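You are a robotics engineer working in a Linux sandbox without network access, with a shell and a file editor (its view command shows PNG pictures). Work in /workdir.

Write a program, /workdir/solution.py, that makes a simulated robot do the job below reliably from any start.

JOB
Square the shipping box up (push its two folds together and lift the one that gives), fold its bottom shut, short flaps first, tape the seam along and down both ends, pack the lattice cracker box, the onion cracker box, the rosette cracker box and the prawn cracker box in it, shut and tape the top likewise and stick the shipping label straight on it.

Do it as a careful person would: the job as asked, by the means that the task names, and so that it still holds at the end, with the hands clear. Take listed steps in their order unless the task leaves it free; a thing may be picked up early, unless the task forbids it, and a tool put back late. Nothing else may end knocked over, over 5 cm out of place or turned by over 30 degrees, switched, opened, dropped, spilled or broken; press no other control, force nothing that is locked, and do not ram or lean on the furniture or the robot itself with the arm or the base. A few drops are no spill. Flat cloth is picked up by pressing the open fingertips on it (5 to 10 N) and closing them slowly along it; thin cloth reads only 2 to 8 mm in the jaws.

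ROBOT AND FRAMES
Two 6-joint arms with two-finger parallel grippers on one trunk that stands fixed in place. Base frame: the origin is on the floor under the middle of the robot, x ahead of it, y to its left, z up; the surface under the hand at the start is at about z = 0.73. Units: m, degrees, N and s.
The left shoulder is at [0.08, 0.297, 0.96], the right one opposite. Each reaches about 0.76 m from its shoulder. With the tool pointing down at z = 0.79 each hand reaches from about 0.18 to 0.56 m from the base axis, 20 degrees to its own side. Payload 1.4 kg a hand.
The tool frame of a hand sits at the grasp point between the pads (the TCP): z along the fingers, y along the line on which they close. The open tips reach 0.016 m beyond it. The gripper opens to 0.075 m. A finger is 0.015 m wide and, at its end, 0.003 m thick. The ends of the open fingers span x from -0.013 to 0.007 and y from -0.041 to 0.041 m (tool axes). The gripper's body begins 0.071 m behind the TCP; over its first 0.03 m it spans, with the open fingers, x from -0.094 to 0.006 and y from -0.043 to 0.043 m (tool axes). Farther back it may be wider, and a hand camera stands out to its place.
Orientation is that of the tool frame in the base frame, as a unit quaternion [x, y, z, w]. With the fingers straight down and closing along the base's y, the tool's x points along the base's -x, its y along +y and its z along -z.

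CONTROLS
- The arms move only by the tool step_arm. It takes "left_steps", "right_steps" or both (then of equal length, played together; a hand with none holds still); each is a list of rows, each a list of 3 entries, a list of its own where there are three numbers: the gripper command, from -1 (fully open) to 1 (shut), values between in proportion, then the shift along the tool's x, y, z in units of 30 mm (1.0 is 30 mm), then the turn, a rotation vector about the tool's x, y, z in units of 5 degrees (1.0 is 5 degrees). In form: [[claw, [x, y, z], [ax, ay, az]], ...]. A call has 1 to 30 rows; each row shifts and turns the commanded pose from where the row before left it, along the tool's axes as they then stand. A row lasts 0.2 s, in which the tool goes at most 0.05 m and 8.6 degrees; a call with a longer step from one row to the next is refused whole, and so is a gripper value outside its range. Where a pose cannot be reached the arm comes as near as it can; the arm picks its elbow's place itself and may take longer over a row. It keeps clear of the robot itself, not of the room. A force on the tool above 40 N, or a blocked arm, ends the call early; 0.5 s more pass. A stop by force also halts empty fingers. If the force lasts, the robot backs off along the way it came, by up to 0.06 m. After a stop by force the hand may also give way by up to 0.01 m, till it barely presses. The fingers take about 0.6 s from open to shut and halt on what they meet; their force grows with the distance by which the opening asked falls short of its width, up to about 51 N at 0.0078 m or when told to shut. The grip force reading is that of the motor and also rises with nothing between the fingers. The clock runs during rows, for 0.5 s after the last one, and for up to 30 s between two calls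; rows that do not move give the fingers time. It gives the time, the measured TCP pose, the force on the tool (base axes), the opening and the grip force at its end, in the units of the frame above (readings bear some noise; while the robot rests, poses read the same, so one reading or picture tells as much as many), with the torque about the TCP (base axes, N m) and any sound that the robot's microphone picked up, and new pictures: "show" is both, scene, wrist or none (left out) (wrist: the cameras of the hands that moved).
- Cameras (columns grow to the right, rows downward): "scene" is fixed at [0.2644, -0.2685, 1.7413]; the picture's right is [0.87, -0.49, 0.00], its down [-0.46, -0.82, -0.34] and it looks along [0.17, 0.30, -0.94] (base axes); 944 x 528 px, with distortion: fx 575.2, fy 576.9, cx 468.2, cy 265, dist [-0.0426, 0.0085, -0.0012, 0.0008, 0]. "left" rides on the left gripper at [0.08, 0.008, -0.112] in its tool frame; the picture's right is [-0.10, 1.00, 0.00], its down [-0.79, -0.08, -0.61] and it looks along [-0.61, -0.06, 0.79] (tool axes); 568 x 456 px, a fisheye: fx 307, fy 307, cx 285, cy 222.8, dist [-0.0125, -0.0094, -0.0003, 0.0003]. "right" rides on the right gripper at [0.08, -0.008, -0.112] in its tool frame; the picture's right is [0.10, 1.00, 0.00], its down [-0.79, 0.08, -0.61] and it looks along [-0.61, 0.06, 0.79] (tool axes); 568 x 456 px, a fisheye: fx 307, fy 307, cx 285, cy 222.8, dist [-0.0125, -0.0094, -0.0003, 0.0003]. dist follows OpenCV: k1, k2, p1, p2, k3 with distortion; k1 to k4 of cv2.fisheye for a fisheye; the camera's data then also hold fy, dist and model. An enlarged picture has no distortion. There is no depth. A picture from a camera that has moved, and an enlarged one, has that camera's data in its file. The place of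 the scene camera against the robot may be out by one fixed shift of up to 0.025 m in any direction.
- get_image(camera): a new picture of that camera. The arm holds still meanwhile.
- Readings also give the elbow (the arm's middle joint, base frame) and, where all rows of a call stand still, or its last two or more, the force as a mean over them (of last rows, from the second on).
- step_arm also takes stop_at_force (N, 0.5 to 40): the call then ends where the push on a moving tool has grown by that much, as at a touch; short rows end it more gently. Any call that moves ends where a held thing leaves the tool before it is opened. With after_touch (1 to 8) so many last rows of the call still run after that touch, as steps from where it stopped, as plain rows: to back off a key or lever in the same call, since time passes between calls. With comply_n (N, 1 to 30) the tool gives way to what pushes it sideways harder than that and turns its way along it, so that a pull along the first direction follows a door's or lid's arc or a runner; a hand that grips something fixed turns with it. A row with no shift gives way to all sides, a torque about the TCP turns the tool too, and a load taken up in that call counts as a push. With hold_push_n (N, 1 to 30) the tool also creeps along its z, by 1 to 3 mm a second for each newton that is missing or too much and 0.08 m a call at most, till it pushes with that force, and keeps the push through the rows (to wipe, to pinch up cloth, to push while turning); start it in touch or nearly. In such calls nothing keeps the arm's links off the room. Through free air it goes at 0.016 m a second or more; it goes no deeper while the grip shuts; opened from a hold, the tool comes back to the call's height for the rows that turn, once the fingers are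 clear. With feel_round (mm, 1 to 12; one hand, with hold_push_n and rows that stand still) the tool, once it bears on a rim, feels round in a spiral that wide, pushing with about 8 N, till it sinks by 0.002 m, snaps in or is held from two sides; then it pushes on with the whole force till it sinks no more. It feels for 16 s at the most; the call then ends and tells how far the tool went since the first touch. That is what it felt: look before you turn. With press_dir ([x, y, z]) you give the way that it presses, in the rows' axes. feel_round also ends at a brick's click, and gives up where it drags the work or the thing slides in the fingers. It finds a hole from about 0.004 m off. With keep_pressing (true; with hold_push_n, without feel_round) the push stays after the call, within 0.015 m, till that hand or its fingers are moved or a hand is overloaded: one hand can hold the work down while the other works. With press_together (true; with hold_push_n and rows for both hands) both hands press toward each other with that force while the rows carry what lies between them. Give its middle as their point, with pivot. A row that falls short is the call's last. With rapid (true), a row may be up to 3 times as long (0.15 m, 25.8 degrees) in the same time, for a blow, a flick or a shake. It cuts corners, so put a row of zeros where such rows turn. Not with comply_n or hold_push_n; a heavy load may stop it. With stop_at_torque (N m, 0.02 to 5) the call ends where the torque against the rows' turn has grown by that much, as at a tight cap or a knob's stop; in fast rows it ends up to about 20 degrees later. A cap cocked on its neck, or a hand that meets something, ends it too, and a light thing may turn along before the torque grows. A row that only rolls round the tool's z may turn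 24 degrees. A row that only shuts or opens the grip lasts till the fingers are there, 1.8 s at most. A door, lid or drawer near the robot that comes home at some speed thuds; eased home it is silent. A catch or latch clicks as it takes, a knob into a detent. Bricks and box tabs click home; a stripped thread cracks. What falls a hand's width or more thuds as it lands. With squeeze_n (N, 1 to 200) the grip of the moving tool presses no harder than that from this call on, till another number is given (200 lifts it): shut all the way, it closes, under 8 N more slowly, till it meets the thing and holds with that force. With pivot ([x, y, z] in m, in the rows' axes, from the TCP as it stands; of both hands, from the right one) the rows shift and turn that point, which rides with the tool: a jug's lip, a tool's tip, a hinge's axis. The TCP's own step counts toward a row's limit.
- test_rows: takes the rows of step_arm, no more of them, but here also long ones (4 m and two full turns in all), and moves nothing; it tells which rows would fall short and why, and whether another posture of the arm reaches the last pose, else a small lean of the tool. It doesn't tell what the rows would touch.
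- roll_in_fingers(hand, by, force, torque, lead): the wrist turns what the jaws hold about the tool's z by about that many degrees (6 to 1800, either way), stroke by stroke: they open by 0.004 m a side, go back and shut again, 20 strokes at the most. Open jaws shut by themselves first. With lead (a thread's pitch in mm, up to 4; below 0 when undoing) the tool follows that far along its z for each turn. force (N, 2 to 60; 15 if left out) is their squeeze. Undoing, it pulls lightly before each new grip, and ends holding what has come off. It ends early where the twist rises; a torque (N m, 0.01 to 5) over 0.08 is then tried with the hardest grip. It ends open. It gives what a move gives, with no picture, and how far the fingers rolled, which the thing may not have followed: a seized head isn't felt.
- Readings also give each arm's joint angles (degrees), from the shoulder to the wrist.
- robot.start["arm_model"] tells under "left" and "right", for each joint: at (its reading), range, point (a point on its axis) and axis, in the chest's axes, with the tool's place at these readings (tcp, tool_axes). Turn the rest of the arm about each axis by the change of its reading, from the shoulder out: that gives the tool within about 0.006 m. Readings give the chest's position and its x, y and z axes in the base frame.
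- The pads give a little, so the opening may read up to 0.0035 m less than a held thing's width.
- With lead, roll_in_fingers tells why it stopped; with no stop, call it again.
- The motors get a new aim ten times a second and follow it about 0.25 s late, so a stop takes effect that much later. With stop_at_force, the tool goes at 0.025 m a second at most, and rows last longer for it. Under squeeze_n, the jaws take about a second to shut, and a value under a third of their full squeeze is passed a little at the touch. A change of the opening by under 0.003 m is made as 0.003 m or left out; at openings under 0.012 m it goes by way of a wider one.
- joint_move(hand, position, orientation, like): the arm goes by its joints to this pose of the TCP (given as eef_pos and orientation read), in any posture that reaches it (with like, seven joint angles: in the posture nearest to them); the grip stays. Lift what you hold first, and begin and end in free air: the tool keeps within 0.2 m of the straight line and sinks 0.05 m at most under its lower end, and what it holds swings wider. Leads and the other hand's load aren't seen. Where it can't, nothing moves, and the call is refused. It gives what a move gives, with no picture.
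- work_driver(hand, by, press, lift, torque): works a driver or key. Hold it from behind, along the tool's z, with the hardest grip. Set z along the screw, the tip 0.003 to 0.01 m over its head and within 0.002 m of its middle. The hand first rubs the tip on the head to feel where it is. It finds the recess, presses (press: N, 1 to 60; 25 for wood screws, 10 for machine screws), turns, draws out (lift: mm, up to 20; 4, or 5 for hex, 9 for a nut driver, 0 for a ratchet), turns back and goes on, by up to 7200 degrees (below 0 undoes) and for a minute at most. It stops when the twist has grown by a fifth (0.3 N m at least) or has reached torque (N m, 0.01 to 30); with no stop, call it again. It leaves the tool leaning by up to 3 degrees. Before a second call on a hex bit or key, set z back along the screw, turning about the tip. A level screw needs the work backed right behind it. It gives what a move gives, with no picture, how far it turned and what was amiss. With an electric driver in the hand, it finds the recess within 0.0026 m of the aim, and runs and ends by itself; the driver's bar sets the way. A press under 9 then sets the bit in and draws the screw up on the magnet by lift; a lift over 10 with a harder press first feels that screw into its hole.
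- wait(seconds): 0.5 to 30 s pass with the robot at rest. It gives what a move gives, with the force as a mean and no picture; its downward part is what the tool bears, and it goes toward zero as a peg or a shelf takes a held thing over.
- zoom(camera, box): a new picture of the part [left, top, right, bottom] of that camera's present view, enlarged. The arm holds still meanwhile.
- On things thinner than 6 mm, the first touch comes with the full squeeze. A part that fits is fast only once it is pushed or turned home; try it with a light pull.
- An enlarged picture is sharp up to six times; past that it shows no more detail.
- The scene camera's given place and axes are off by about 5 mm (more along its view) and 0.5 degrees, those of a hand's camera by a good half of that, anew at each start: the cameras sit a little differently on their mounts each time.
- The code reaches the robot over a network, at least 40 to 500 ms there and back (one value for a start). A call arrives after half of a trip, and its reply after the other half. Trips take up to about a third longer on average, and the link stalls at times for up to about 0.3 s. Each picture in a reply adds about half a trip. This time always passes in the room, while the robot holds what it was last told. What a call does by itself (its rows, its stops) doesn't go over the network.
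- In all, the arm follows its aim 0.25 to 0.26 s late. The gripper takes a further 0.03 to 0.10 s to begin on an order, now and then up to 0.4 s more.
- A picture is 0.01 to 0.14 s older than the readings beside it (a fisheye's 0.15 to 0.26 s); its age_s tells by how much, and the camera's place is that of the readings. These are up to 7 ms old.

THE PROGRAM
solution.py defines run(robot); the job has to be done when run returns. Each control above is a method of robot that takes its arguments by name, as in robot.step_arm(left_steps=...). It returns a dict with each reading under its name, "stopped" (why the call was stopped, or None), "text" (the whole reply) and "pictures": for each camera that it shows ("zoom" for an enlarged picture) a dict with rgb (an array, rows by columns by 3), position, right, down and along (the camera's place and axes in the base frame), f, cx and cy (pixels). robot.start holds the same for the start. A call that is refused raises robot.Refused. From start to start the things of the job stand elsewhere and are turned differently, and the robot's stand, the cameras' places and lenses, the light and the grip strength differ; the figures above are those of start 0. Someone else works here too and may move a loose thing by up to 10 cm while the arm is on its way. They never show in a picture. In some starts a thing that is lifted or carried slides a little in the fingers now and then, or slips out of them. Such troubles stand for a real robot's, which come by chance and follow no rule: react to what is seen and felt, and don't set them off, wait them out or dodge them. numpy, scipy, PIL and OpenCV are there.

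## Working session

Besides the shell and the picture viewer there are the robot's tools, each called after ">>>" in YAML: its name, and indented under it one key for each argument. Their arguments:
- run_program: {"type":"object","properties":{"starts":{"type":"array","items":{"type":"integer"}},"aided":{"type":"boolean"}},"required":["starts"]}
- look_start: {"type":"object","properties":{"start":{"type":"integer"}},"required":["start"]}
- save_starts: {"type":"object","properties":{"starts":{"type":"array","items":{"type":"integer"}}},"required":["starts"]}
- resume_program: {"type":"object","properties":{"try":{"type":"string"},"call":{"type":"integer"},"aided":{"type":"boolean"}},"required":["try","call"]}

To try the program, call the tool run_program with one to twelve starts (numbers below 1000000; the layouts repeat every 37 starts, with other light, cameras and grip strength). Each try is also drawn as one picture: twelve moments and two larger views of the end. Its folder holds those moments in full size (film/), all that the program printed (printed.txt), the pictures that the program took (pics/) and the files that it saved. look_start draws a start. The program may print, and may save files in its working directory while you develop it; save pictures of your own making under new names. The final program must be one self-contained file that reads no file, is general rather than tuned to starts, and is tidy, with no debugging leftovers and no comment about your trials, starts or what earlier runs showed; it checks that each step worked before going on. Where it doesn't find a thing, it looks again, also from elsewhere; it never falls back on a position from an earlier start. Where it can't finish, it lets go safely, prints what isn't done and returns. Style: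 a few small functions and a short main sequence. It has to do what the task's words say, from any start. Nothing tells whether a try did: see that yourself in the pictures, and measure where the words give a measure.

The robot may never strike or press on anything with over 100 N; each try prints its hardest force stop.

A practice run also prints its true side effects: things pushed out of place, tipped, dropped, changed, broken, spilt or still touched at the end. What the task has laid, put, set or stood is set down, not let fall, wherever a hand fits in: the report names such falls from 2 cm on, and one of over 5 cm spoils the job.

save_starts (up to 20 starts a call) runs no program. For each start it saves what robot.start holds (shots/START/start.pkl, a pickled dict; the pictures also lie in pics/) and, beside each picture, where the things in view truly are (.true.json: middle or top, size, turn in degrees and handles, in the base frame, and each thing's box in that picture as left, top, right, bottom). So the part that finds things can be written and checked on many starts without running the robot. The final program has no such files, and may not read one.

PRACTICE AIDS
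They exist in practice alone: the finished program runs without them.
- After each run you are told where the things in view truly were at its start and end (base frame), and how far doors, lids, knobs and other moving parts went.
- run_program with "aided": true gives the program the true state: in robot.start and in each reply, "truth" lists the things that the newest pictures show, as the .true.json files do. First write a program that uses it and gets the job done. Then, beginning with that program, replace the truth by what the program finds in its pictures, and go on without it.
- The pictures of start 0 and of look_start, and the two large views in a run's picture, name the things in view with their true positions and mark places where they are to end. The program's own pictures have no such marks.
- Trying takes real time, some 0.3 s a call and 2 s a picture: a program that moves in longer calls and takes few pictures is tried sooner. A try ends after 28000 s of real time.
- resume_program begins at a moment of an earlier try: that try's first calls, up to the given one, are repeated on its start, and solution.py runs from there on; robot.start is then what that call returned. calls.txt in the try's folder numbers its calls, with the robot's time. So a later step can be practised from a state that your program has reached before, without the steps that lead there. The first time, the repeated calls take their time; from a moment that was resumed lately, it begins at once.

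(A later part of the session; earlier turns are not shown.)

```bash
cd /workdir; cat src/c_vision.py src/d_scene.py | head -c 29000
```

```text
# ---------------------------------------------------------------- seeing
# A model is an array of faces, each (middle, half side, half side), and the colour that each face has.

def ramp(v, zero, one):
    return np.clip((v - zero) / (one - zero), 0, 1)


COLOURS = dict(  # of a = ln(red / green), b = ln(green / blue) and v = ln(brightness), each less the table's
    card=lambda a, b, v: ramp(a + 0.5 * b, 0.1, 0.2) * ramp(b, -0.02, 0.06),
    table=lambda a, b, v: ramp(abs(a), 0.12, 0.08) * ramp(b - a, -0.035, -0.01) * ramp(b, 0.25, 0.15) * ramp(v, -0.9, -0.6),
    beyond=lambda a, b, v: 1 - COLOURS["table"](a, b, v),
    paper=lambda a, b, v: ramp(b - a, -0.04, -0.07) * ramp(abs(a + 0.035), 0.085, 0.05) * ramp(v, -0.8, -0.6),
    label=lambda a, b, v: COLOURS["paper"](a, b, v) * ramp(v, -0.55, -0.35),
    feeder=lambda a, b, v: np.maximum(COLOURS["dark"](a, b, v), COLOURS["paper"](a, b, 0) * ramp(v, -0.35, -0.55)),
    band=lambda a, b, v: ramp(b - a, -0.03, -0.07) * ramp(abs(a - 0.11), 0.24, 0.17) * ramp(abs(b), 0.16, 0.09) * ramp(v, -1, -0.7),
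    lattice=lambda a, b, v: ramp(a, 0.28, 0.42) * ramp(b - 0.3 * a, 0, 0.1),
    onion=lambda a, b, v: ramp(b - a, 0.15, 0.35) * ramp(a, -0.04, -0.14),
    rosette=lambda a, b, v: ramp(a - b, 0.25, 0.45) * ramp(b + 0.25 * a, 0, -0.07),
    prawn=lambda a, b, v: ramp(-a - b, 0.32, 0.52) * ramp(b, -0.1, -0.25),
    red=lambda a, b, v: ramp(a - np.maximum(1.5 * b, -2 * b), 0.2, 0.4),
    roll=lambda a, b, v: ramp(a + b, 0.35, 0.55) * ramp(b - 0.5 * a, 0, 0.1),
    dark=lambda a, b, v: ramp(v, -0.7, -1) * ramp(np.hypot(a, b), 0.3, 0.22))


def camera_pose(picture):
    u, _, v = np.linalg.svd(np.array([picture["right"], picture["down"], picture["along"]]).T)
    return pose(picture["position"], u @ v)


class View:
    """A picture, its camera's pose, how uncertain that is, and which pixels the robot leaves free."""

    def __init__(self, picture, T, spread, tone=0.):
        self.picture, self.T, self.spread = picture, T, np.repeat(spread, 3)
        logs = np.log(cv2.GaussianBlur(picture["rgb"].astype(np.float32), (0, 0), 1.1) + 4)
        self.tones = np.stack([logs[..., 0] - logs[..., 1], logs[..., 1] - logs[..., 2], logs.mean(-1)], -1) - np.float32(tone)
        self.size = np.array(logs.shape[1::-1])
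        self.free = np.ones(logs.shape[:2], np.float32)

    def pixels(self, P):
        """Where points, given in the camera's frame, show in the picture."""
        p = self.picture
        k = p.get("dist", np.zeros(5))
        if p.get("model") == "fisheye":
            r = length(P[:, :2]) + 1e-12
            t = np.minimum(np.arctan2(r, P[:, 2]), 1.5)
            xy = P[:, :2] * (t * np.polyval(np.r_[k[::-1], 1], t * t) / r)[:, None]
        else:
            xy = np.clip(P[:, :2] / np.maximum(P[:, 2:], 1e-3), -1.6, 1.6)
            r = (xy * xy).sum(1, keepdims=True)
            xy = xy * (1 + k[0] * r + k[1] * r * r + 2 * xy @ [[k[3]], [k[2]]]) + r * [k[3], k[2]]
        return xy * [p["f"], p.get("fy", p["f"])] + [p["cx"], p["cy"]]

    def hide(self, points):
        P = place(inverse(self.T), points)
        P = P[P[:, 2] > 0.1 * length(P)]
        if len(P) > 2:
            cv2.fillConvexPoly(self.free, cv2.convexHull(self.pixels(P).astype(np.int32)), 0)

    def without(self, blocks):
        """A copy in which these blocks count as hidden."""
        view = copy.copy(self)
        view.free = self.free.copy()
        for T, half in blocks:
            view.hide(place(T, grid(*[np.linspace(-1, 1, 4)] * 3) * half))
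        return view

    def shows(self, P):
        """The share of the points that fall on free pixels."""
        uv = self.pixels(place(inverse(self.T), P))
        u, v = uv[((uv > 0) & (uv < self.size)).all(1)].astype(int).T
        return self.free[v, u].sum() / len(P)

    def hide_arm(self, arm, own):
        """Marks what an arm covers; of the camera's own arm, the gripper and the rim of the lens."""
        centres, radii = arm.spheres()
        parts = [range(18), (18, 19, 22, 23), (20, 21), (24, 25, 26), range(26, 31)] * (not own) + [range(31, len(radii))]
        ball = unit(grid(*[(-1, 1e-3, 1)] * 3))
        for part in map(list, parts):
            self.hide((centres[part, None] + (radii[part, None, None] + 0.012 * (not own)) * ball).reshape(-1, 3))
        if own:
            gap = arm.width / 2
            hulls = [[(x, side * y, z) for back, z, thick in ((-0.015, 0.018, 0.006), (-0.055, -0.025, 0.014), (-0.094, -0.07, 0.03))
                      for x in (0.009, back) for y in (gap - 0.003, gap + thick)] for side in (1, -1)]
            for P in map(np.array, hulls + [grid((0.008, -0.094), (-0.05, 0.05), (-0.069, -0.11))]):
                self.hide(place(self.T @ inverse(arm.mount), ((2 * P[:, None] + P) / 3).reshape(-1, 3)))
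            v, u = np.indices(self.free.shape)
            self.free *= np.hypot(u - self.picture["cx"], v - self.picture["cy"]) < 295

    def colour(self, name):
        return COLOURS[name](*np.moveaxis(self.tones, -1, 0)).astype(np.float32)

    def usable(self, colours):
        """Dark pixels count as hidden by the robot unless something dark is sought."""
        return self.free if "feeder" in colours else self.free * (1 - self.colour("dark"))

    def layers(self, colours):
        return [self.colour(name) for name in colours] + [self.tones[..., 2].copy(), self.usable(colours)]


def moved(T, faces):
    out = faces @ T[:3, :3].T
    out[:, 0] += T[:3, 3]
    return out


def first_hit(faces, rays):
    """For each ray from the origin, the face that it meets first, or -1."""
    k = np.linalg.inv(faces.transpose(0, 2, 1) + 1e-9 * EYE) @ rays.T
    inside = (np.abs(k[:, 1:]) < k[:, :1]).all(1)
    return np.where(inside.any(0), np.where(inside, k[:, 0], 0).argmax(0), -1)


def border(faces, step):
    """Points round each face: its number, the weights of its three rows, and the row that runs along there."""
    rows = []
    for (k, face), i, side in itertools.product(enumerate(faces), (1, 2), (-1, 1)):
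        n = int(np.clip(2 * length(face[i]) / step, 2, 24))
        along = np.c_[(np.arange(n) + 0.5) / n * 2 - 1, np.full(n, side)]
        rows.append(np.c_[np.full(n, k), np.ones(n), np.roll(along, i - 1, 1), np.full(n, i)])
    rows = np.vstack(rows)
    return rows[:, 0].astype(int), rows[:, 1:4], rows[:, 4].astype(int)


class Edges:
    """The borders of a model that one view shows, and how their pixels move with the model's parameters."""

    def __init__(self, view, shapes, step, colour, spacing):
        faces = shapes[0]
        k, weights, row = border(faces, spacing)
        P, along = np.einsum("ni,nij->nj", weights, faces[k]), unit(faces[k, row])
        inward = unit(np.cross(P, along))
        inward *= 0.0015 * np.sign(((faces[k, 0] - P) * inward).sum(1, keepdims=True))
        uv = view.pixels(P)
        seen = (first_hit(faces, P + inward) == k) & (P[:, 2] > 0.02) & ((uv > 2) & (uv < view.size - 3)).all(1)
        k, weights, P, along, inward, uv = (v[seen] for v in (k, weights, P, along, inward, uv))
        behind = first_hit(faces, P - inward)
        self.view, self.uv, self.face, self.colour = view, uv, k, colour[k]
        self.outline = (behind < 0) | (colour[behind] != colour[k])
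        normal = unit((view.pixels(P + 1e-3 * along) - uv)[:, ::-1] * [1, -1] + 1e-12)
        across = ((view.pixels(P + inward) - uv) * normal).sum(1)
        self.normal, self.scale = normal * np.sign(across)[:, None], np.abs(across) / 0.0015 + 1
        self.motion = np.stack([(view.pixels(np.einsum("ni,nij->nj", weights, s[k])) - uv) / step for s in shapes[1:]], -1)
        self.slope = np.einsum("ni,nip->np", self.normal, self.motion)

    def strength(self, uv, layers, gap):
        """How much the pixels uv look like these borders."""
        def sample(p):
            p = np.clip(p, 0, self.view.size - 1).astype(np.float32)
            values = np.array([cv2.remap(layer, p, None, cv2.INTER_LINEAR) for layer in layers])
            return np.take_along_axis(values, self.colour[None, None], 0)[0], values[-2], values[-1]

        (inside, light, free), (outside, shade, free_too) = sample(uv + gap * self.normal), sample(uv - gap * self.normal)
        crease = 0.4 * inside * np.minimum(np.abs(light - shade) / 0.15, 1)
        return np.minimum(free, free_too) * np.where(self.outline, inside - outside, crease)


class Fit:
    """Fits shape(x), an array of faces, to views, starting at most reach off.

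    Leaves x, the nudges of the cameras, the covariance of both, how many points of the outline were found,
    and their share of those that should have been.
    """

    def __init__(self, shape, colours, guess, spread, views, reach=0.02, spacing=0.012):
        self.shape, self.views, self.spacing, self.n = shape, views, spacing, len(guess)
        names = sorted(set(colours))
        self.colour = np.array([names.index(name) for name in colours])
        self.guess = np.r_[guess, np.zeros(6 * len(views))]
        self.spread = np.concatenate([spread] + [view.spread for view in views])
        self.state, self.information = np.zeros(len(self.guess)), np.eye(len(self.guess))
        self.layers = {view: view.layers(names) for view in views}
        while reach > 0.002:
            self.scatter(reach)
            reach *= 0.55
        for window in (0.005, 0.004, 0.003, 0.002):
            self.polish(window)
        values = self.guess + self.state * self.spread
        self.x, self.nudges = values[:self.n], values[self.n:].reshape(-1, 6)
        self.covariance = np.linalg.inv(self.information) * np.outer(self.spread, self.spread)

    def edges(self):
        values = self.guess + self.spread * (self.state + 1e-3 * np.eye(len(self.state) + 1, len(self.state), -1))
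        shapes = [self.shape(v[:self.n]) for v in values[:self.n + 1]]
        found = []
        for i, view in enumerate(self.views):
            own = self.n + 6 * i + np.arange(6)
            eyes = [inverse(nudged(view.T, values[j, own])) for j in np.r_[0, own + 1]]
            edge = Edges(view, [moved(eyes[0], s) for s in shapes] + [moved(eye, shapes[0]) for eye in eyes[1:]],
                         1e-3, self.colour, self.spacing)
            columns = np.eye(len(self.state))[np.r_[np.arange(self.n), own]]
            edge.motion, edge.slope = edge.motion @ columns, edge.slope @ columns
            found += [edge] * (len(edge.uv) > 3)
        return found

    def scatter(self, reach):
        """Tries random changes of about this size on blurred pictures and keeps the best."""
        edges = self.edges()
        if not edges:
            return
        slope = np.vstack([e.slope / e.scale[:, None] for e in edges])
        stiffness, modes = np.linalg.eigh(slope.T @ slope / len(slope) * 4 / reach ** 2)
        modes = modes / np.sqrt(1 + np.abs(stiffness)) * (stiffness > 0.05)
        gaps = [max(1.2, 0.3 * reach * np.median(e.scale)) for e in edges]
        blurred = [[cv2.GaussianBlur(m, (0, 0), 0.7 * gap) for m in self.layers[e.view]] for e, gap in zip(edges, gaps)]
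        best = np.zeros(len(self.state))
        for size in (1, 0.6, 0.35):
            tries = best + size * RANDOM.normal(size=(300, len(best))) @ modes.T * (np.arange(300) > 0)[:, None]
            score = sum(e.strength(e.uv + np.moveaxis(e.motion @ tries.T, -1, 0), layers, gap).sum(1)
                        for e, layers, gap in zip(edges, blurred, gaps))
            best = tries[np.argsort(0.004 * len(slope) * ((self.state + tries) ** 2).sum(1) - score)[:8]].mean(0)
        self.state += best

    def polish(self, window):
        """Pulls each border point to the strongest edge beside it, by weighted least squares."""
        self.information, pull = np.eye(len(self.state)), -self.state
        self.hits, self.sought = np.zeros((2, len(self.colour)))
        for e in self.edges():
            offsets = np.linspace(-1, 1, 25)[:, None] * np.maximum(window * e.scale, 2)
            strength = e.strength(e.uv + offsets[..., None] * e.normal, self.layers[e.view], 1.5)
            peak = np.maximum(strength - 0.7 * strength.max(0), 0) + 1e-9
            offset, noise = (peak * offsets).sum(0) / peak.sum(0), 0.7 + 0.001 * e.scale
            weight = np.maximum(strength.max(0), 0) / (1 + (offset / noise / 1.5) ** 2) / noise ** 2 / 3
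            self.information += e.slope.T @ (weight[:, None] * e.slope)
            pull = pull + e.slope.T @ (weight * offset)
            u, v = np.clip(e.uv + np.array([[[-3]], [[3]]]) * e.normal, 0, e.view.size - 1).astype(int).T
            counts = e.outline & (self.layers[e.view][-1][v, u].min(1) > 0.5)
            np.add.at(self.sought, e.face, counts)
            np.add.at(self.hits, e.face, counts & (strength.max(0) > 0.3))
        self.state += np.linalg.solve(self.information, pull)
        self.share = self.hits.sum() / (self.sought.sum() + 5)


def search(views, model, z, spots, penalty=0.4, samples=150):
    """Yields spots at which the model's colours, seen from above, match the views, the best first."""
    faces, colours = model
    area, eye, cell, corner = length(np.cross(faces[:, 1], faces[:, 2])), np.array([-0.1, 0.01, 2]), 0.004, np.array([-0.3, -1.2])
    k = RANDOM.choice(len(faces), 3000, p=area / area.sum())
    P = np.einsum("ni,nij->nj", np.c_[np.ones(len(k)), RANDOM.uniform(-1, 1, (len(k), 2))], faces[k])
    top = np.flatnonzero(first_hit(moved(pose(-eye), faces), P - eye) == k)[:samples]
    groups, maps = [(colours[face], round(height / 0.03)) for face, height in zip(k[top], P[top, 2])], []
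    cells = grid(np.arange(1.5, 400, 4), np.arange(1.5, 500, 4), [0]) * cell + [*corner, z]
    for group in sorted(set(groups)):
        Q, match = P[top][[g == group for g in groups]], 0
        for view in views:
            uv = view.pixels(place(inverse(view.T), cells + Q[:, 2].mean() * Z)).astype(np.float32).reshape(100, 125, 2)
            evidence = ((1 + penalty) * view.colour(group[0]) - penalty) * view.usable(colours)
            match = match + cv2.remap(evidence, cv2.resize(uv, (500, 400)), None, cv2.INTER_LINEAR)
        maps.append((Q[:, :2], cv2.GaussianBlur(np.clip(match, -penalty, 1), (0, 0), 1.0)))

    def score(spots):
        total = 0
        for Q, match in maps:
            ij = np.round((spin(2, spots[:, 2])[:, :2, :2] @ Q.T + (spots[:, :2] - corner)[..., None]) / cell).astype(int)
            total = total + match[np.clip(ij[:, 0], 0, 399), np.clip(ij[:, 1], 0, 499)].sum(1)
        return total

    scores = score(spots)
    while scores.max() > -samples:
        spot = spots[scores.argmax()]
        scores[(length(spots[:, :2] - spot[:2]) < 0.05) & (abs(wrapped(spots[:, 2] - spot[2])) < 40)] = -samples
        near = spot + grid(*[np.linspace(-1, 1, 7)] * 3) * [0.015, 0.015, 12]
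        yield near[score(near).argmax()]


# ---------------------------------------------------------------- the things' shapes

def brick(half, centre=(0, 0, 0)):
    H = np.diag(half)
    return np.array([[s * H[i] + centre, H[i - 1], H[i - 2]] for i in range(3) for s in (1, -1)])


def sheet(x, y, half_x, half_y, z=0.):
    return np.array([[(x, y, z), half_x * X, half_y * Y]])


def disc(centre, radius):
    return np.array([[centre + 1e-6 * k * Z, radius * toward(30 * k), 0.268 * radius * toward(30 * k + 90)] for k in range(6)])


def model(*parts):
    return np.vstack([faces for faces, _ in parts]), [colour for faces, colour in parts for _ in faces]


def carton(shear=90, upper=(0, 0, 0, 0), lower=(0, 0, 0, 0)):
    """The box's faces: for the left, right, near and far wall in turn, the wall, its upper and its lower flap."""
    across, faces = toward(shear), []
    walls = ((-0.111 * X, -across, 0.081, 0.047), (0.111 * X, across, 0.081, 0.047),
             (-0.081 * across, X, 0.111, 0.051), (0.081 * across, -X, 0.111, 0.051))
    for (middle, run, half, hinge), *angles in zip(walls, upper, lower):
        faces.append([middle, half * run, hinge * Z])
        for end, (along, inward, _) in zip((Z, -Z), toward(angles)):
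            out = 0.04 * (along * end + inward * np.cross(Z, run))
            faces.append([middle + hinge * end + out, (half - 0.003) * run, out])
    return np.array(faces)


def cracker_model(colour):
    return model((np.delete(brick((0.0425, 0.027, 0.019)), 4, 0), colour), (sheet(0, -0.0065, 0.0425, 0.0205, 0.019), colour),
                 (sheet(0, 0.0205, 0.0425, 0.0065, 0.019), "band"))


def rim(x, y):
    return np.vstack([sheet(s * x, 0, 0.03, y) for s in (1, -1)] + [sheet(0, s * y, x, 0.03) for s in (1, -1)])


CRACKERS = ("lattice", "onion", "rosette", "prawn")
HUB, ROLLER = np.array([0.1245, 0.026, 0]), np.array([0.229, -0.034, 0])
DRUM = np.array([[HUB + 0.051 * toward(a), 0.0137 * toward(a + 90), 0.025 * Z] for a in range(0, 360, 30)])
LEAF = 0.149 * spin(1, 27)[:, 2]
LYING = pose(R=spin(0, 90))
TABLE_RIM = model((rim(0.33, 0.57), "table"), (rim(0.39, 0.63), "beyond"))
THINGS = dict(  # model, height of its frame, and the middle and half sizes of the room that it takes
    table=(model((sheet(0, 0, 0.362, 0.603), "table")), TABLE, (0, 0, -0.02), (0.36, 0.6, 0.02)),
    leaflet=(model(([[LEAF, 0.21 * Y, LEAF]], "paper")), TABLE, (0.1, 0, 0.13), (0.105, 0.215, 0.14)),
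    flat=(model((moved(LYING, carton(2)), "card")), 0.7365, (0, 0, 0), (0.192, 0.13, 0.006)),
    label=(model((sheet(0, 0, 0.057, 0.038), "label"), (brick((0.055, 0.06, 0.037), (0.03, 0, -0.038)), "feeder")),
           0.805, (0.015, 0, -0.037), (0.073, 0.061, 0.038)),
    gun=(model((brick((0.064, 0.01, 0.0135), 0.002 * Z), "red"), (disc(HUB + 0.026 * Z, 0.035), "red"),
               (disc(HUB + 0.025 * Z, 0.051), "roll"), (DRUM, "roll")), 0.759, (0.09, 0.012, 0), (0.156, 0.066, 0.03)),
    **{name: (cracker_model(name), 0.749, (0, 0, 0), (0.0425, 0.027, 0.019)) for name in CRACKERS})


# ---------------------------------------------------------------- what is where

class Scene:
    """The cameras' calibration and the frames of the things on the table."""

    def __init__(self, rig):
        self.rig, self.at, self.home, self.tone, self.box = rig, {}, {}, {}, None
        self.eye, self.eye_spread = camera_pose(rig.robot.start["pictures"]["scene"]), (0.5, 0.012)

    def blocks(self, *but):
        """The room that the things and the two walls beside the table take; until they are known, all but the nearest room."""
        if not self.at:
            return [(pose(R=spin(2, heading)) @ pose((distance + 0.1, 0, 1)), np.array([0.1, 1.5, 1]))
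                    for heading, distance in ((-45, 0.62), (0, 0.62), (45, 0.6), (90, 0.45))] + [(pose((0.5, 0, TABLE)), np.array([1, 1, 0.085]))]
        blocks = [(T @ pose(THINGS[name][2]), np.array(THINGS[name][3]))
                  for name, T in self.at.items() if name not in but + ("table",)]
        walls = [((0, 0.72, 0.5), (1.5, 0.1, 1)), ((0.48, 0, 0.5), (0.1, 1.5, 1))] * ("walls" not in but)
        blocks += self.box.blocks() if self.box and "box" not in but else []
        return blocks + [(self.at["table"] @ pose(p), np.array(half)) for p, half in walls]

    def rate(self, frames, outline, goals, but=()):
        """Scores frames of a thing by its room on the table and by how easy the hands' goals at it are.

        A goal may hold several poses, of which the easiest counts.
        """
        blocks, P = self.blocks(*but), place(frames, outline) * [1, 1, 0] + 0.75 * Z
        inside = -block_gap(P, 0, (self.at["table"], np.array([0.362, 0.603, 1])))
        score = 500 * np.min([block_gap(P, 0, block) for block in blocks] + [inside + 0.03], (0, 2))
        for arm, goal in goals:
            good = score > -10
            score[good] = np.minimum(score[good], arm.ease(frames[good, None], goal, blocks, 0.04).max(-1))
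        return score

    def views(self, target):
        """Pictures from the scene camera and from each hand whose camera faces the target."""
        arms = [arm for arm in self.rig.arms if unit(place(inverse(arm.pose @ arm.mount), target))[2] > 0.6]
        return [self.view(arm) for arm in [None] + arms]

    def transit(self, arm, goal, width=None, but=(), **options):
        self.rig.transit(arm, goal, self.blocks(*but), width, **options)

    def view(self, arm=None, spread=(0.6, 0.0025)):
        """A new picture from a hand's camera or, with no arm, from the scene camera."""
        name = arm.name if arm else "scene"
        picture = self.rig.robot.get_image(camera=name)["pictures"][name]
        view = View(picture, arm.pose @ arm.mount if arm else self.eye, spread if arm else self.eye_spread, self.tone.get(name, 0.))
        for each in self.rig.arms:
            view.hide_arm(each, each is arm)
        return view

    def balance(self, name, views):
        """Takes the tone of the bare table as a camera's zero."""
        tones = []
        for view in views:
            uv = view.pixels(place(inverse(view.T), grid(np.arange(0.36, 0.62, 0.005), np.arange(-0.5, 0.2, 0.005), [TABLE])))
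            u, v = uv[((uv > 0) & (uv < view.size)).all(1)].astype(int).T
            tones += list(view.tones[v, u][view.free[v, u] > 0.5])
        tones = np.array([t for t in tones if t[1] - t[0] > 0.05])
        check(len(tones) > 100, "the %s camera does not show the table" % name)
        self.tone[name] = np.median(tones[tones[:, 2] > np.percentile(tones[:, 2], 90) - 0.3], 0)
        for view in views:
            view.tones -= self.tone[name]

    def everywhere(self, name):
        """The spots on the table at which a thing may lie."""
        if name == "leaflet":
            spots = grid(np.arange(-0.05, 0.19, 0.015), np.arange(-0.3, 0.3, 0.015), range(-25, 26, 5))
        else:
            step, turn, most = dict(flat=(0.025, 10, 180), gun=(0.018, 9, 180), label=(0.014, 15, 75)).get(name, (0.014, 24, 180))
            spots = grid(np.arange(-0.38, 0.3, step), np.arange(-0.6, 0.6, step), range(-most, most, turn))
        return np.c_[place(self.at["table"], spots * [1, 1, 0])[:, :2], spots[:, 2] + heading_of(self.at["table"])]

    def find(self, name, views, spots=None):
        """Looks for a thing at the spots, or all over the table, and notes its frame if it shows well enough."""
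        (faces, colours), z, middle, half = THINGS[name]
        others, fits = self.blocks(name, "walls"), []
        bare = [view.without(others) for view in views]
        for spot in itertools.islice(search(bare, (faces, colours), z, self.everywhere(name) if spots is None else spots), 4):
            T = level(spot, z) @ pose(middle)
            seeing = [view.without([(B, size) for B, size in others if length((B - view.T)[:3, 3]) < length((T - view.T)[:3, 3])])
                      for view in views]
            seeing.sort(key=lambda view: -view.shows(place(T, grid(*[(-1, 0, 1)] * 3) * half)) / (0.6 + length((T - view.T)[:3, 3])))
            fits.append(Fit(lambda x: moved(level(x, z), faces), colours, spot, (0.02, 0.02, 15), seeing[:5], max(0.012, max(half) / 6), 0.008))
            if len(fits) > (name in CRACKERS) and max(fit.share for fit in fits) > 0.7:
                break
        fit = max(fits, key=lambda fit: fit.share * (fit.covariance[2, 2] < 2.5 ** 2))
        if fit.share < 0.5 or fit.covariance[2, 2] > 2.5 ** 2:
            return False
        self.at[name] = level(fit.x, z)
        if name == "flat" and self.slit_shade(views, 1) > self.slit_shade(views, -1):
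            self.at[name] = level(fit.x + [0, 0, 180], z)
        return True

    def recheck(self, name):
        """Looks at a thing again before it is touched, and returns how far it is from where it was."""
        before = self.at[name]
        views = self.views(before[:3, 3])
        near = grid(*[np.linspace(-1, 1, 5)] * 3) * [0.015, 0.015, 8] + spot_of(before)
        around = grid(*[np.arange(-0.13, 0.13, 0.013)] * 2, range(-180, 180, 12)) + spot_of(before)
        self.find(name, views, near) or self.find(name, views, around) or self.seek(name)
        return apart(self.at[name], before)

    def slit_shade(self, views, side):
        """How dark it is where the flat box's upper flaps would part; that is nearer to the fold that stays down."""
        shade = 0
        for view in views:
            lines = grid(np.arange(0.018, 0.043, 0.002) * side, np.r_[-0.12:-0.06:0.01, 0.07:0.13:0.01], [0.002])
            u, v = np.clip(view.pixels(place(inverse(view.T) @ self.at["flat"], lines)), 0, view.size - 1).astype(int).T
            light, seen = view.tones[v, u, 2].reshape(13, -1), (view.free[v, u] > 0.5).reshape(13, -1).all(0)
            shade += ((light.max(0) - light.min(0)) * seen).sum()
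        return shade

    def whole(self, names):
        """A model of the named things as they stand."""
        return model(*[(moved(self.at[n], faces[None]), colour) for n in names for faces, colour in zip(*THINGS[n][0])])

    def refine(self, views):
        """Fits all known things to the views at once; the first view is the scene camera's, which is corrected too."""
        names = list(self.at)
        fit = Fit(lambda x: np.vstack([moved(level(spot, THINGS[n][1]), THINGS[n][0][0]) for n, spot in zip(names, x.reshape(-1, 3))]),
                  self.whole(names)[1], np.concatenate([spot_of(self.at[n]) for n in names]), (0.02, 0.02, 5) * len(names), views, 0)
        self.at = {n: level(spot, THINGS[n][1]) for n, spot in zip(names, fit.x.reshape(-1, 3))}
        self.eye = views[0].T = nudged(views[0].T, fit.nudges[0])

    def postures(self, arm, count, targets, liked=()):
        """Unlike poses of a hand from which its camera shows the targets, and from some of them the liked points."""
        share = RANDOM.uniform(size=(6, 6000))
        R = down(arm.side * (45 - 135 * share[0]), 65 * share[1]) @ spin(2, 220 * share[2] - 110)
        T = pose(np.c_[0.15 + 0.4 * share[3], arm.side * (0.55 * share[4] - 0.1), 0.88 + 0.14 * share[5]], R)
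        rays = unit(place(inverse(T @ arm.mount), np.array([*targets, *liked])))
        seen = (rays[..., 2] > 0.72) & (rays[..., 1] < 0.2)
        T = T[(arm.margin(T) > 10) & seen[:, :len(targets)].all(1) & (seen.all(1) | (RANDOM.uniform(size=len(T)) < 0.03))]
        T = T[arm.clearance(T, self.blocks(), OPEN, self.rig.other(arm).spheres(), 0.8) > 0.04]
        check(len(T), "the %s hand has no room to look" % arm.name)
        q, chosen = arm.ik(T), [0]
        while len(chosen) < count:
            chosen.append(length(q[:, None] - q[chosen]).min(1).argmax())
        return T[sorted(set(chosen), key=lambda i: q[i, 5])]

    def calibrate(self, shots, names, rounds):
        """Finds the joints' offsets and the cameras' seats from hand pictures of these things, which it shifts to suit."""
        faces, colours = self.whole(names)
        spread = np.r_[([2] * 5 + [3] + [0.3] * 3 + [0.003] * 3) * 2, 0.03, 0.03, 3]
        z = np.r_[np.concatenate([np.r_[arm.offset, arm.seat] for arm in self.rig.arms]), 0, 0, 0] / spread

        def predicted(z, arm, q):
            own = (z * spread)[12 * (arm.side < 0):][:12]
            return inverse(level((z * spread)[24:], 0)) @ arm.fk(q + own[:6]) @ arm.camera @ nudged(pose(), own[6:])

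        for reach, start in rounds:
            sights = []
            for arm, q, view in shots:
                view.T, view.spread = predicted(z, arm, q), np.repeat(start, 3)
                fit = Fit(lambda x: faces, colours, [], [], [view], reach, 0.02)
                weight = np.linalg.cholesky(np.linalg.inv(fit.covariance + np.diag(np.repeat((0.35, 0.0015), 3) ** 2))).T
                sights += [(arm, q, nudged(view.T, fit.nudges[0]), weight)] * bool(fit.share > 0.55)
            z = least_squares(lambda z: np.concatenate([z] + [w @ difference(predicted(z, arm, q), T) for arm, q, T, w in sights]),
                              z, loss="soft_l1", f_scale=1.5, max_nfev=10).x
        world = level((z * spread)[24:], 0)
        self.eye, self.at = world @ self.eye, {name: world @ T for name, T in self.at.items()}
        for arm, q, view in shots:
            view.T, view.spread = world @ predicted(z, arm, q), np.repeat((0.6, 0.0025), 3)
        for arm, own in zip(self.rig.arms, (z * spread)[:24].reshape(2, 12)):
            check(sum(sight[0] is arm for sight in sights) > 1, "the %s camera does not show the things" % arm.name)
            change, arm.offset, arm.seat = own[:6] - arm.offset, own[:6], own[6:]
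            arm.q, arm.aim = arm.q + change, arm.fk(arm.ik(arm.aim) + change)

    def park(self, arm):
        """Folds an arm up out of the way."""
        self.transit(arm, arm.fk(np.array([5 if arm.side > 0 else -65, -35, 110, 65, 90, 0])))

    def watch(self, arm):
        """Takes a hand aside, to where its camera overlooks the work."""
        self.transit(arm, pose((0.31, 0.36 * arm.side - 0.06, 0.98), down(-50 * arm.side, 12)))

    def look_around(self):
        """Pictures from each hand in unlike postures, and one from the scene camera with the arms pieced out."""
        shots, overview
```

```bash
cd /workdir; cat src/c_vision.py src/d_scene.py | tail -c +29001; cat src/e_poses.py
```

```text
s = [], []
        for arm in self.rig.arms:
            self.park(arm)
        for arm, far in zip(self.rig.arms, ((0.5, 0.2, TABLE), (0.3, -0.45, TABLE))):
            for i, T in enumerate(self.postures(arm, 7, [(0.43, -0.16, TABLE)], [far])):
                self.transit(arm, T)
                self.rig.grip(arm, OPEN, 1)
                shots.append((arm, arm.q, self.view(arm)))
                overviews += [self.view()] if i % 2 == 0 else []
            self.balance(arm.name, [view for owner, _, view in shots if owner is arm])
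            self.park(arm)
        overview = self.view()
        for view in overviews:
            overview.tones = np.where(overview.free[..., None] > 0, overview.tones, view.tones)
            overview.free = np.maximum(overview.free, view.free)
        self.balance("scene", [overview])
        return shots, overview

    def survey(self):
        """Finds everything, and calibrates the arms and cameras on the way."""
        shots, overview = self.look_around()
        views = [overview] + [view for _, _, view in shots]
        spots = grid(np.arange(0.3, 0.85, 0.02), np.arange(-0.55, 0.1, 0.02), range(-60, 20, 3))
        self.at["table"] = level(next(search(views, TABLE_RIM, TABLE, spots, 1, 400)), TABLE)
        self.at["flat"] = level(next(search(views, *THINGS["flat"][:2], self.everywhere("flat"), 1)), THINGS["flat"][1])
        self.calibrate(shots, ["flat"], ((0.05, (3, 0.015)), (0.02, (1.5, 0.007))))
        faces, colours = self.whole(["flat"])
        overview.T = nudged(overview.T, Fit(lambda x: faces, colours, [], [], [overview], 0.04).nudges[0])
        spot = next(search(views, TABLE_RIM, TABLE, spots, 1, 400))
        self.at["table"] = level(Fit(lambda x: moved(level(x, TABLE), THINGS["table"][0][0]), ["table"], spot, (0.03, 0.03, 3), views, 0, 0.03).x, TABLE)
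        missing = [name for name in list(THINGS)[1:] if not self.find(name, views)]
        self.refine(views)
        self.calibrate(shots, [name for name in self.at if name not in ("table", "leaflet")], ((0.008, (1, 0.005)),))
        overview.T = self.eye
        self.refine(views)
        self.eye_spread = (0.08, 0.001)
        for name in missing:
            self.find(name, views) or self.seek(name)
        self.home = dict(self.at)

    def seek(self, name):
        """Looks for a thing again, from the scene camera and with the hands over one part of the table after another."""
        for arm, across in ((self.rig.right, -0.4), (self.rig.left, 0.4), (self.rig.right, -0.1), (self.rig.left, 0.1)):
            if len(arm.held) == 0:
                views = []
                for T in self.postures(arm, 2, [place(self.at["table"], (-0.2, across, 0))]):
                    self.rig.transit(arm, T, self.blocks(name))
                    views.append(self.view(arm))
                self.park(arm)
                if self.find(name, views + [self.view()]):
                    return
        raise Trouble("the %s was not found" % name)



# ---------------------------------------------------------------- hand poses in the box's frame
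# Side 1 is the left hand and the left end of the box, side -1 the right.

STANDING, UPRIGHT = 0.861, 0.786
LID = 0.055


def inward(side):
    return 90 - 90 * side


def flap_grip(side, wall, angle=0., along=0.065, pitch=40):
    """A grip on the near (-1) or far (1) upper flap, by the end on this side."""
    hinge = pose((0, 0.082 * wall, 0.051), spin(0, wall * angle))
    return hinge @ pose((-side * along, 0, 0.06), down(inward(side), pitch))


def end_grip(side, angle=0.):
    """A grip on the very end of the far flap, which leaves the box's top free."""
    return flap_grip(side, 1, angle, 0.092, 74)


def on_flap(heading, angle, reach, aside, lean, tilt=0.):
    """Fingertips on the outside of the upper flap that folds toward the heading."""
    hinge = (-0.11, 0, 0.047) if heading % 180 == 0 else (-0.082, 0, 0.051)
    point = spin(2, heading) @ (hinge + spin(1, angle) @ [-0.002, 0, reach])
    return tip_at(point + aside, spin(0, tilt) @ down(heading, lean), np.interp(angle, (30, 90), (SLANTED_EDGE, STRAIGHT_EDGE)))


def on_short_flap(side, angle, aside=0.):
    """Two fingertips, which take a short flap down into the box."""
    stages = (0, 45, 80, 100, 140, 165)
    reach, y, lean, tilt = (np.interp(angle, stages, values) for values in (
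        (0.062, 0.067, 0.063, 0.061, 0.058, 0.058), (aside, 0.6 * aside, 0, 0.004, 0.012, 0.012),
        (28, 36, 38, 38, 24, 10), (12, 12, 7, 7, 12, 12)))
    return on_flap(inward(side), angle, reach, y * Y, lean, tilt)


def holding_short_flap(angle):
    """The right hand's shut fingers, which keep to the near half of their flap."""
    reach, y, lean = (np.interp(angle, (0, 45, 60, 95), values) for values in (
        (0.062, 0.067, 0.065, 0.054), (0, 0, -0.009, -0.02), (30, 38, 40, 48)))
    return on_flap(180, angle, reach, y * Y, lean)


def on_near_flap(angle):
    reach, x, lean = (np.interp(angle, (0, 50, 85), values) for values in ((0.062, 0.065, 0.056), (0, 0, 0.04), (22, 38, 40)))
    return on_flap(90, angle, reach, x * X, lean)


def on_far_flap(angle, width):
    """The left hand's far finger on the far flap; its other finger comes down on the near flap."""
    reach = np.interp(angle, (30, 90), (0.064, 0.06)) * toward(angle)
    return tip_at((-0.055, 0.082 - reach[1] - width / 2, 0.053 + reach[0]), down(0, 45), 0.003)


def on_right_wall(shear):
    return tip_at((0.112, -0.08, 0.022) + 0.125 * toward(shear), down(172, 60), SLANTED_EDGE)


def on_lid(z):
    """The left hand flat on the far flap, out of the tape gun's way."""
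    return tip_at((-0.02, 0.058, LID + z), down(-55, 72), STRAIGHT_EDGE)


def rolling(x, z, tilt, y=0.):
    """The gun's frame with its roller at x, y and z over the lid, and the handle leading to the left by tilt."""
    R = spin(1, -tilt) @ np.array([[0, 1, 0], [0, 0, -1], [-1, 0, 0]])
    return pose(np.array([x, y, LID + z]) - R @ ROLLER, R)


def in_box(x, y, z, lean=0.):
    """The left hand with a cracker box whose middle is at x, y, z."""
    return pose((x, y, z), spin(0, lean)) @ CRACKER_GRIP


def clamp(side, roll):
    """Shut fingers on a long wall, opposite the frame's origin; roll is their direction about the y axis."""
    e, d = -side * Y, -spin(1, roll)[:, 2]
    return tip_at(-0.082 * e, frame(0.9 * e + 0.44 * d, 0.9 * d - 0.44 * e), SLANTED_EDGE)


def at_fold(side, x):
    """In the flat box's frame: shut fingers on the table beside a fold, in two slants to choose from."""
    return tip_at((-side * x, -0.01, -0.0065), spin(0, (15, 28)) @ spin(1, -side * (16 + 2 * side)) @ down(90), STRAIGHT_EDGE)


def pressing(arm, P):
    """In the base frame: fingertips on points, leaning as their distance from the shoulder asks."""
    d = P - arm.axis
    pitch = np.interp(length(d[..., :2]), (0.3, 0.6, 0.7), (5, 35, 55))
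    return tip_at(P, down(np.degrees(np.arctan2(d[..., 1], d[..., 0])), pitch), STRAIGHT_EDGE)


def flat_hand(pitch, roll=1):
    """Fingers that point along x and close vertically."""
    return down(0, pitch) @ spin(2, 90 * roll)


LIFTING_GRIP = flap_grip(1, 1, 0, 0.05, 45)
SCOOP = [shifted(pose((0, 0.082, 0.131), spin(0, -33)) @ pose((0, -0.082, -0.131)) @ LIFTING_GRIP, d)
         for d in ((0, 0.008, 0.032), (0, 0, 0), (0, 0.005, 0), (-0.03, 0.12, -0.03))]
CRACKER_GRIP = pose((0.018, 0, 0.003), down(0, 43))
TAPING_GRIP = pose((0.04, 0, -0.004), down(180, -10))
```

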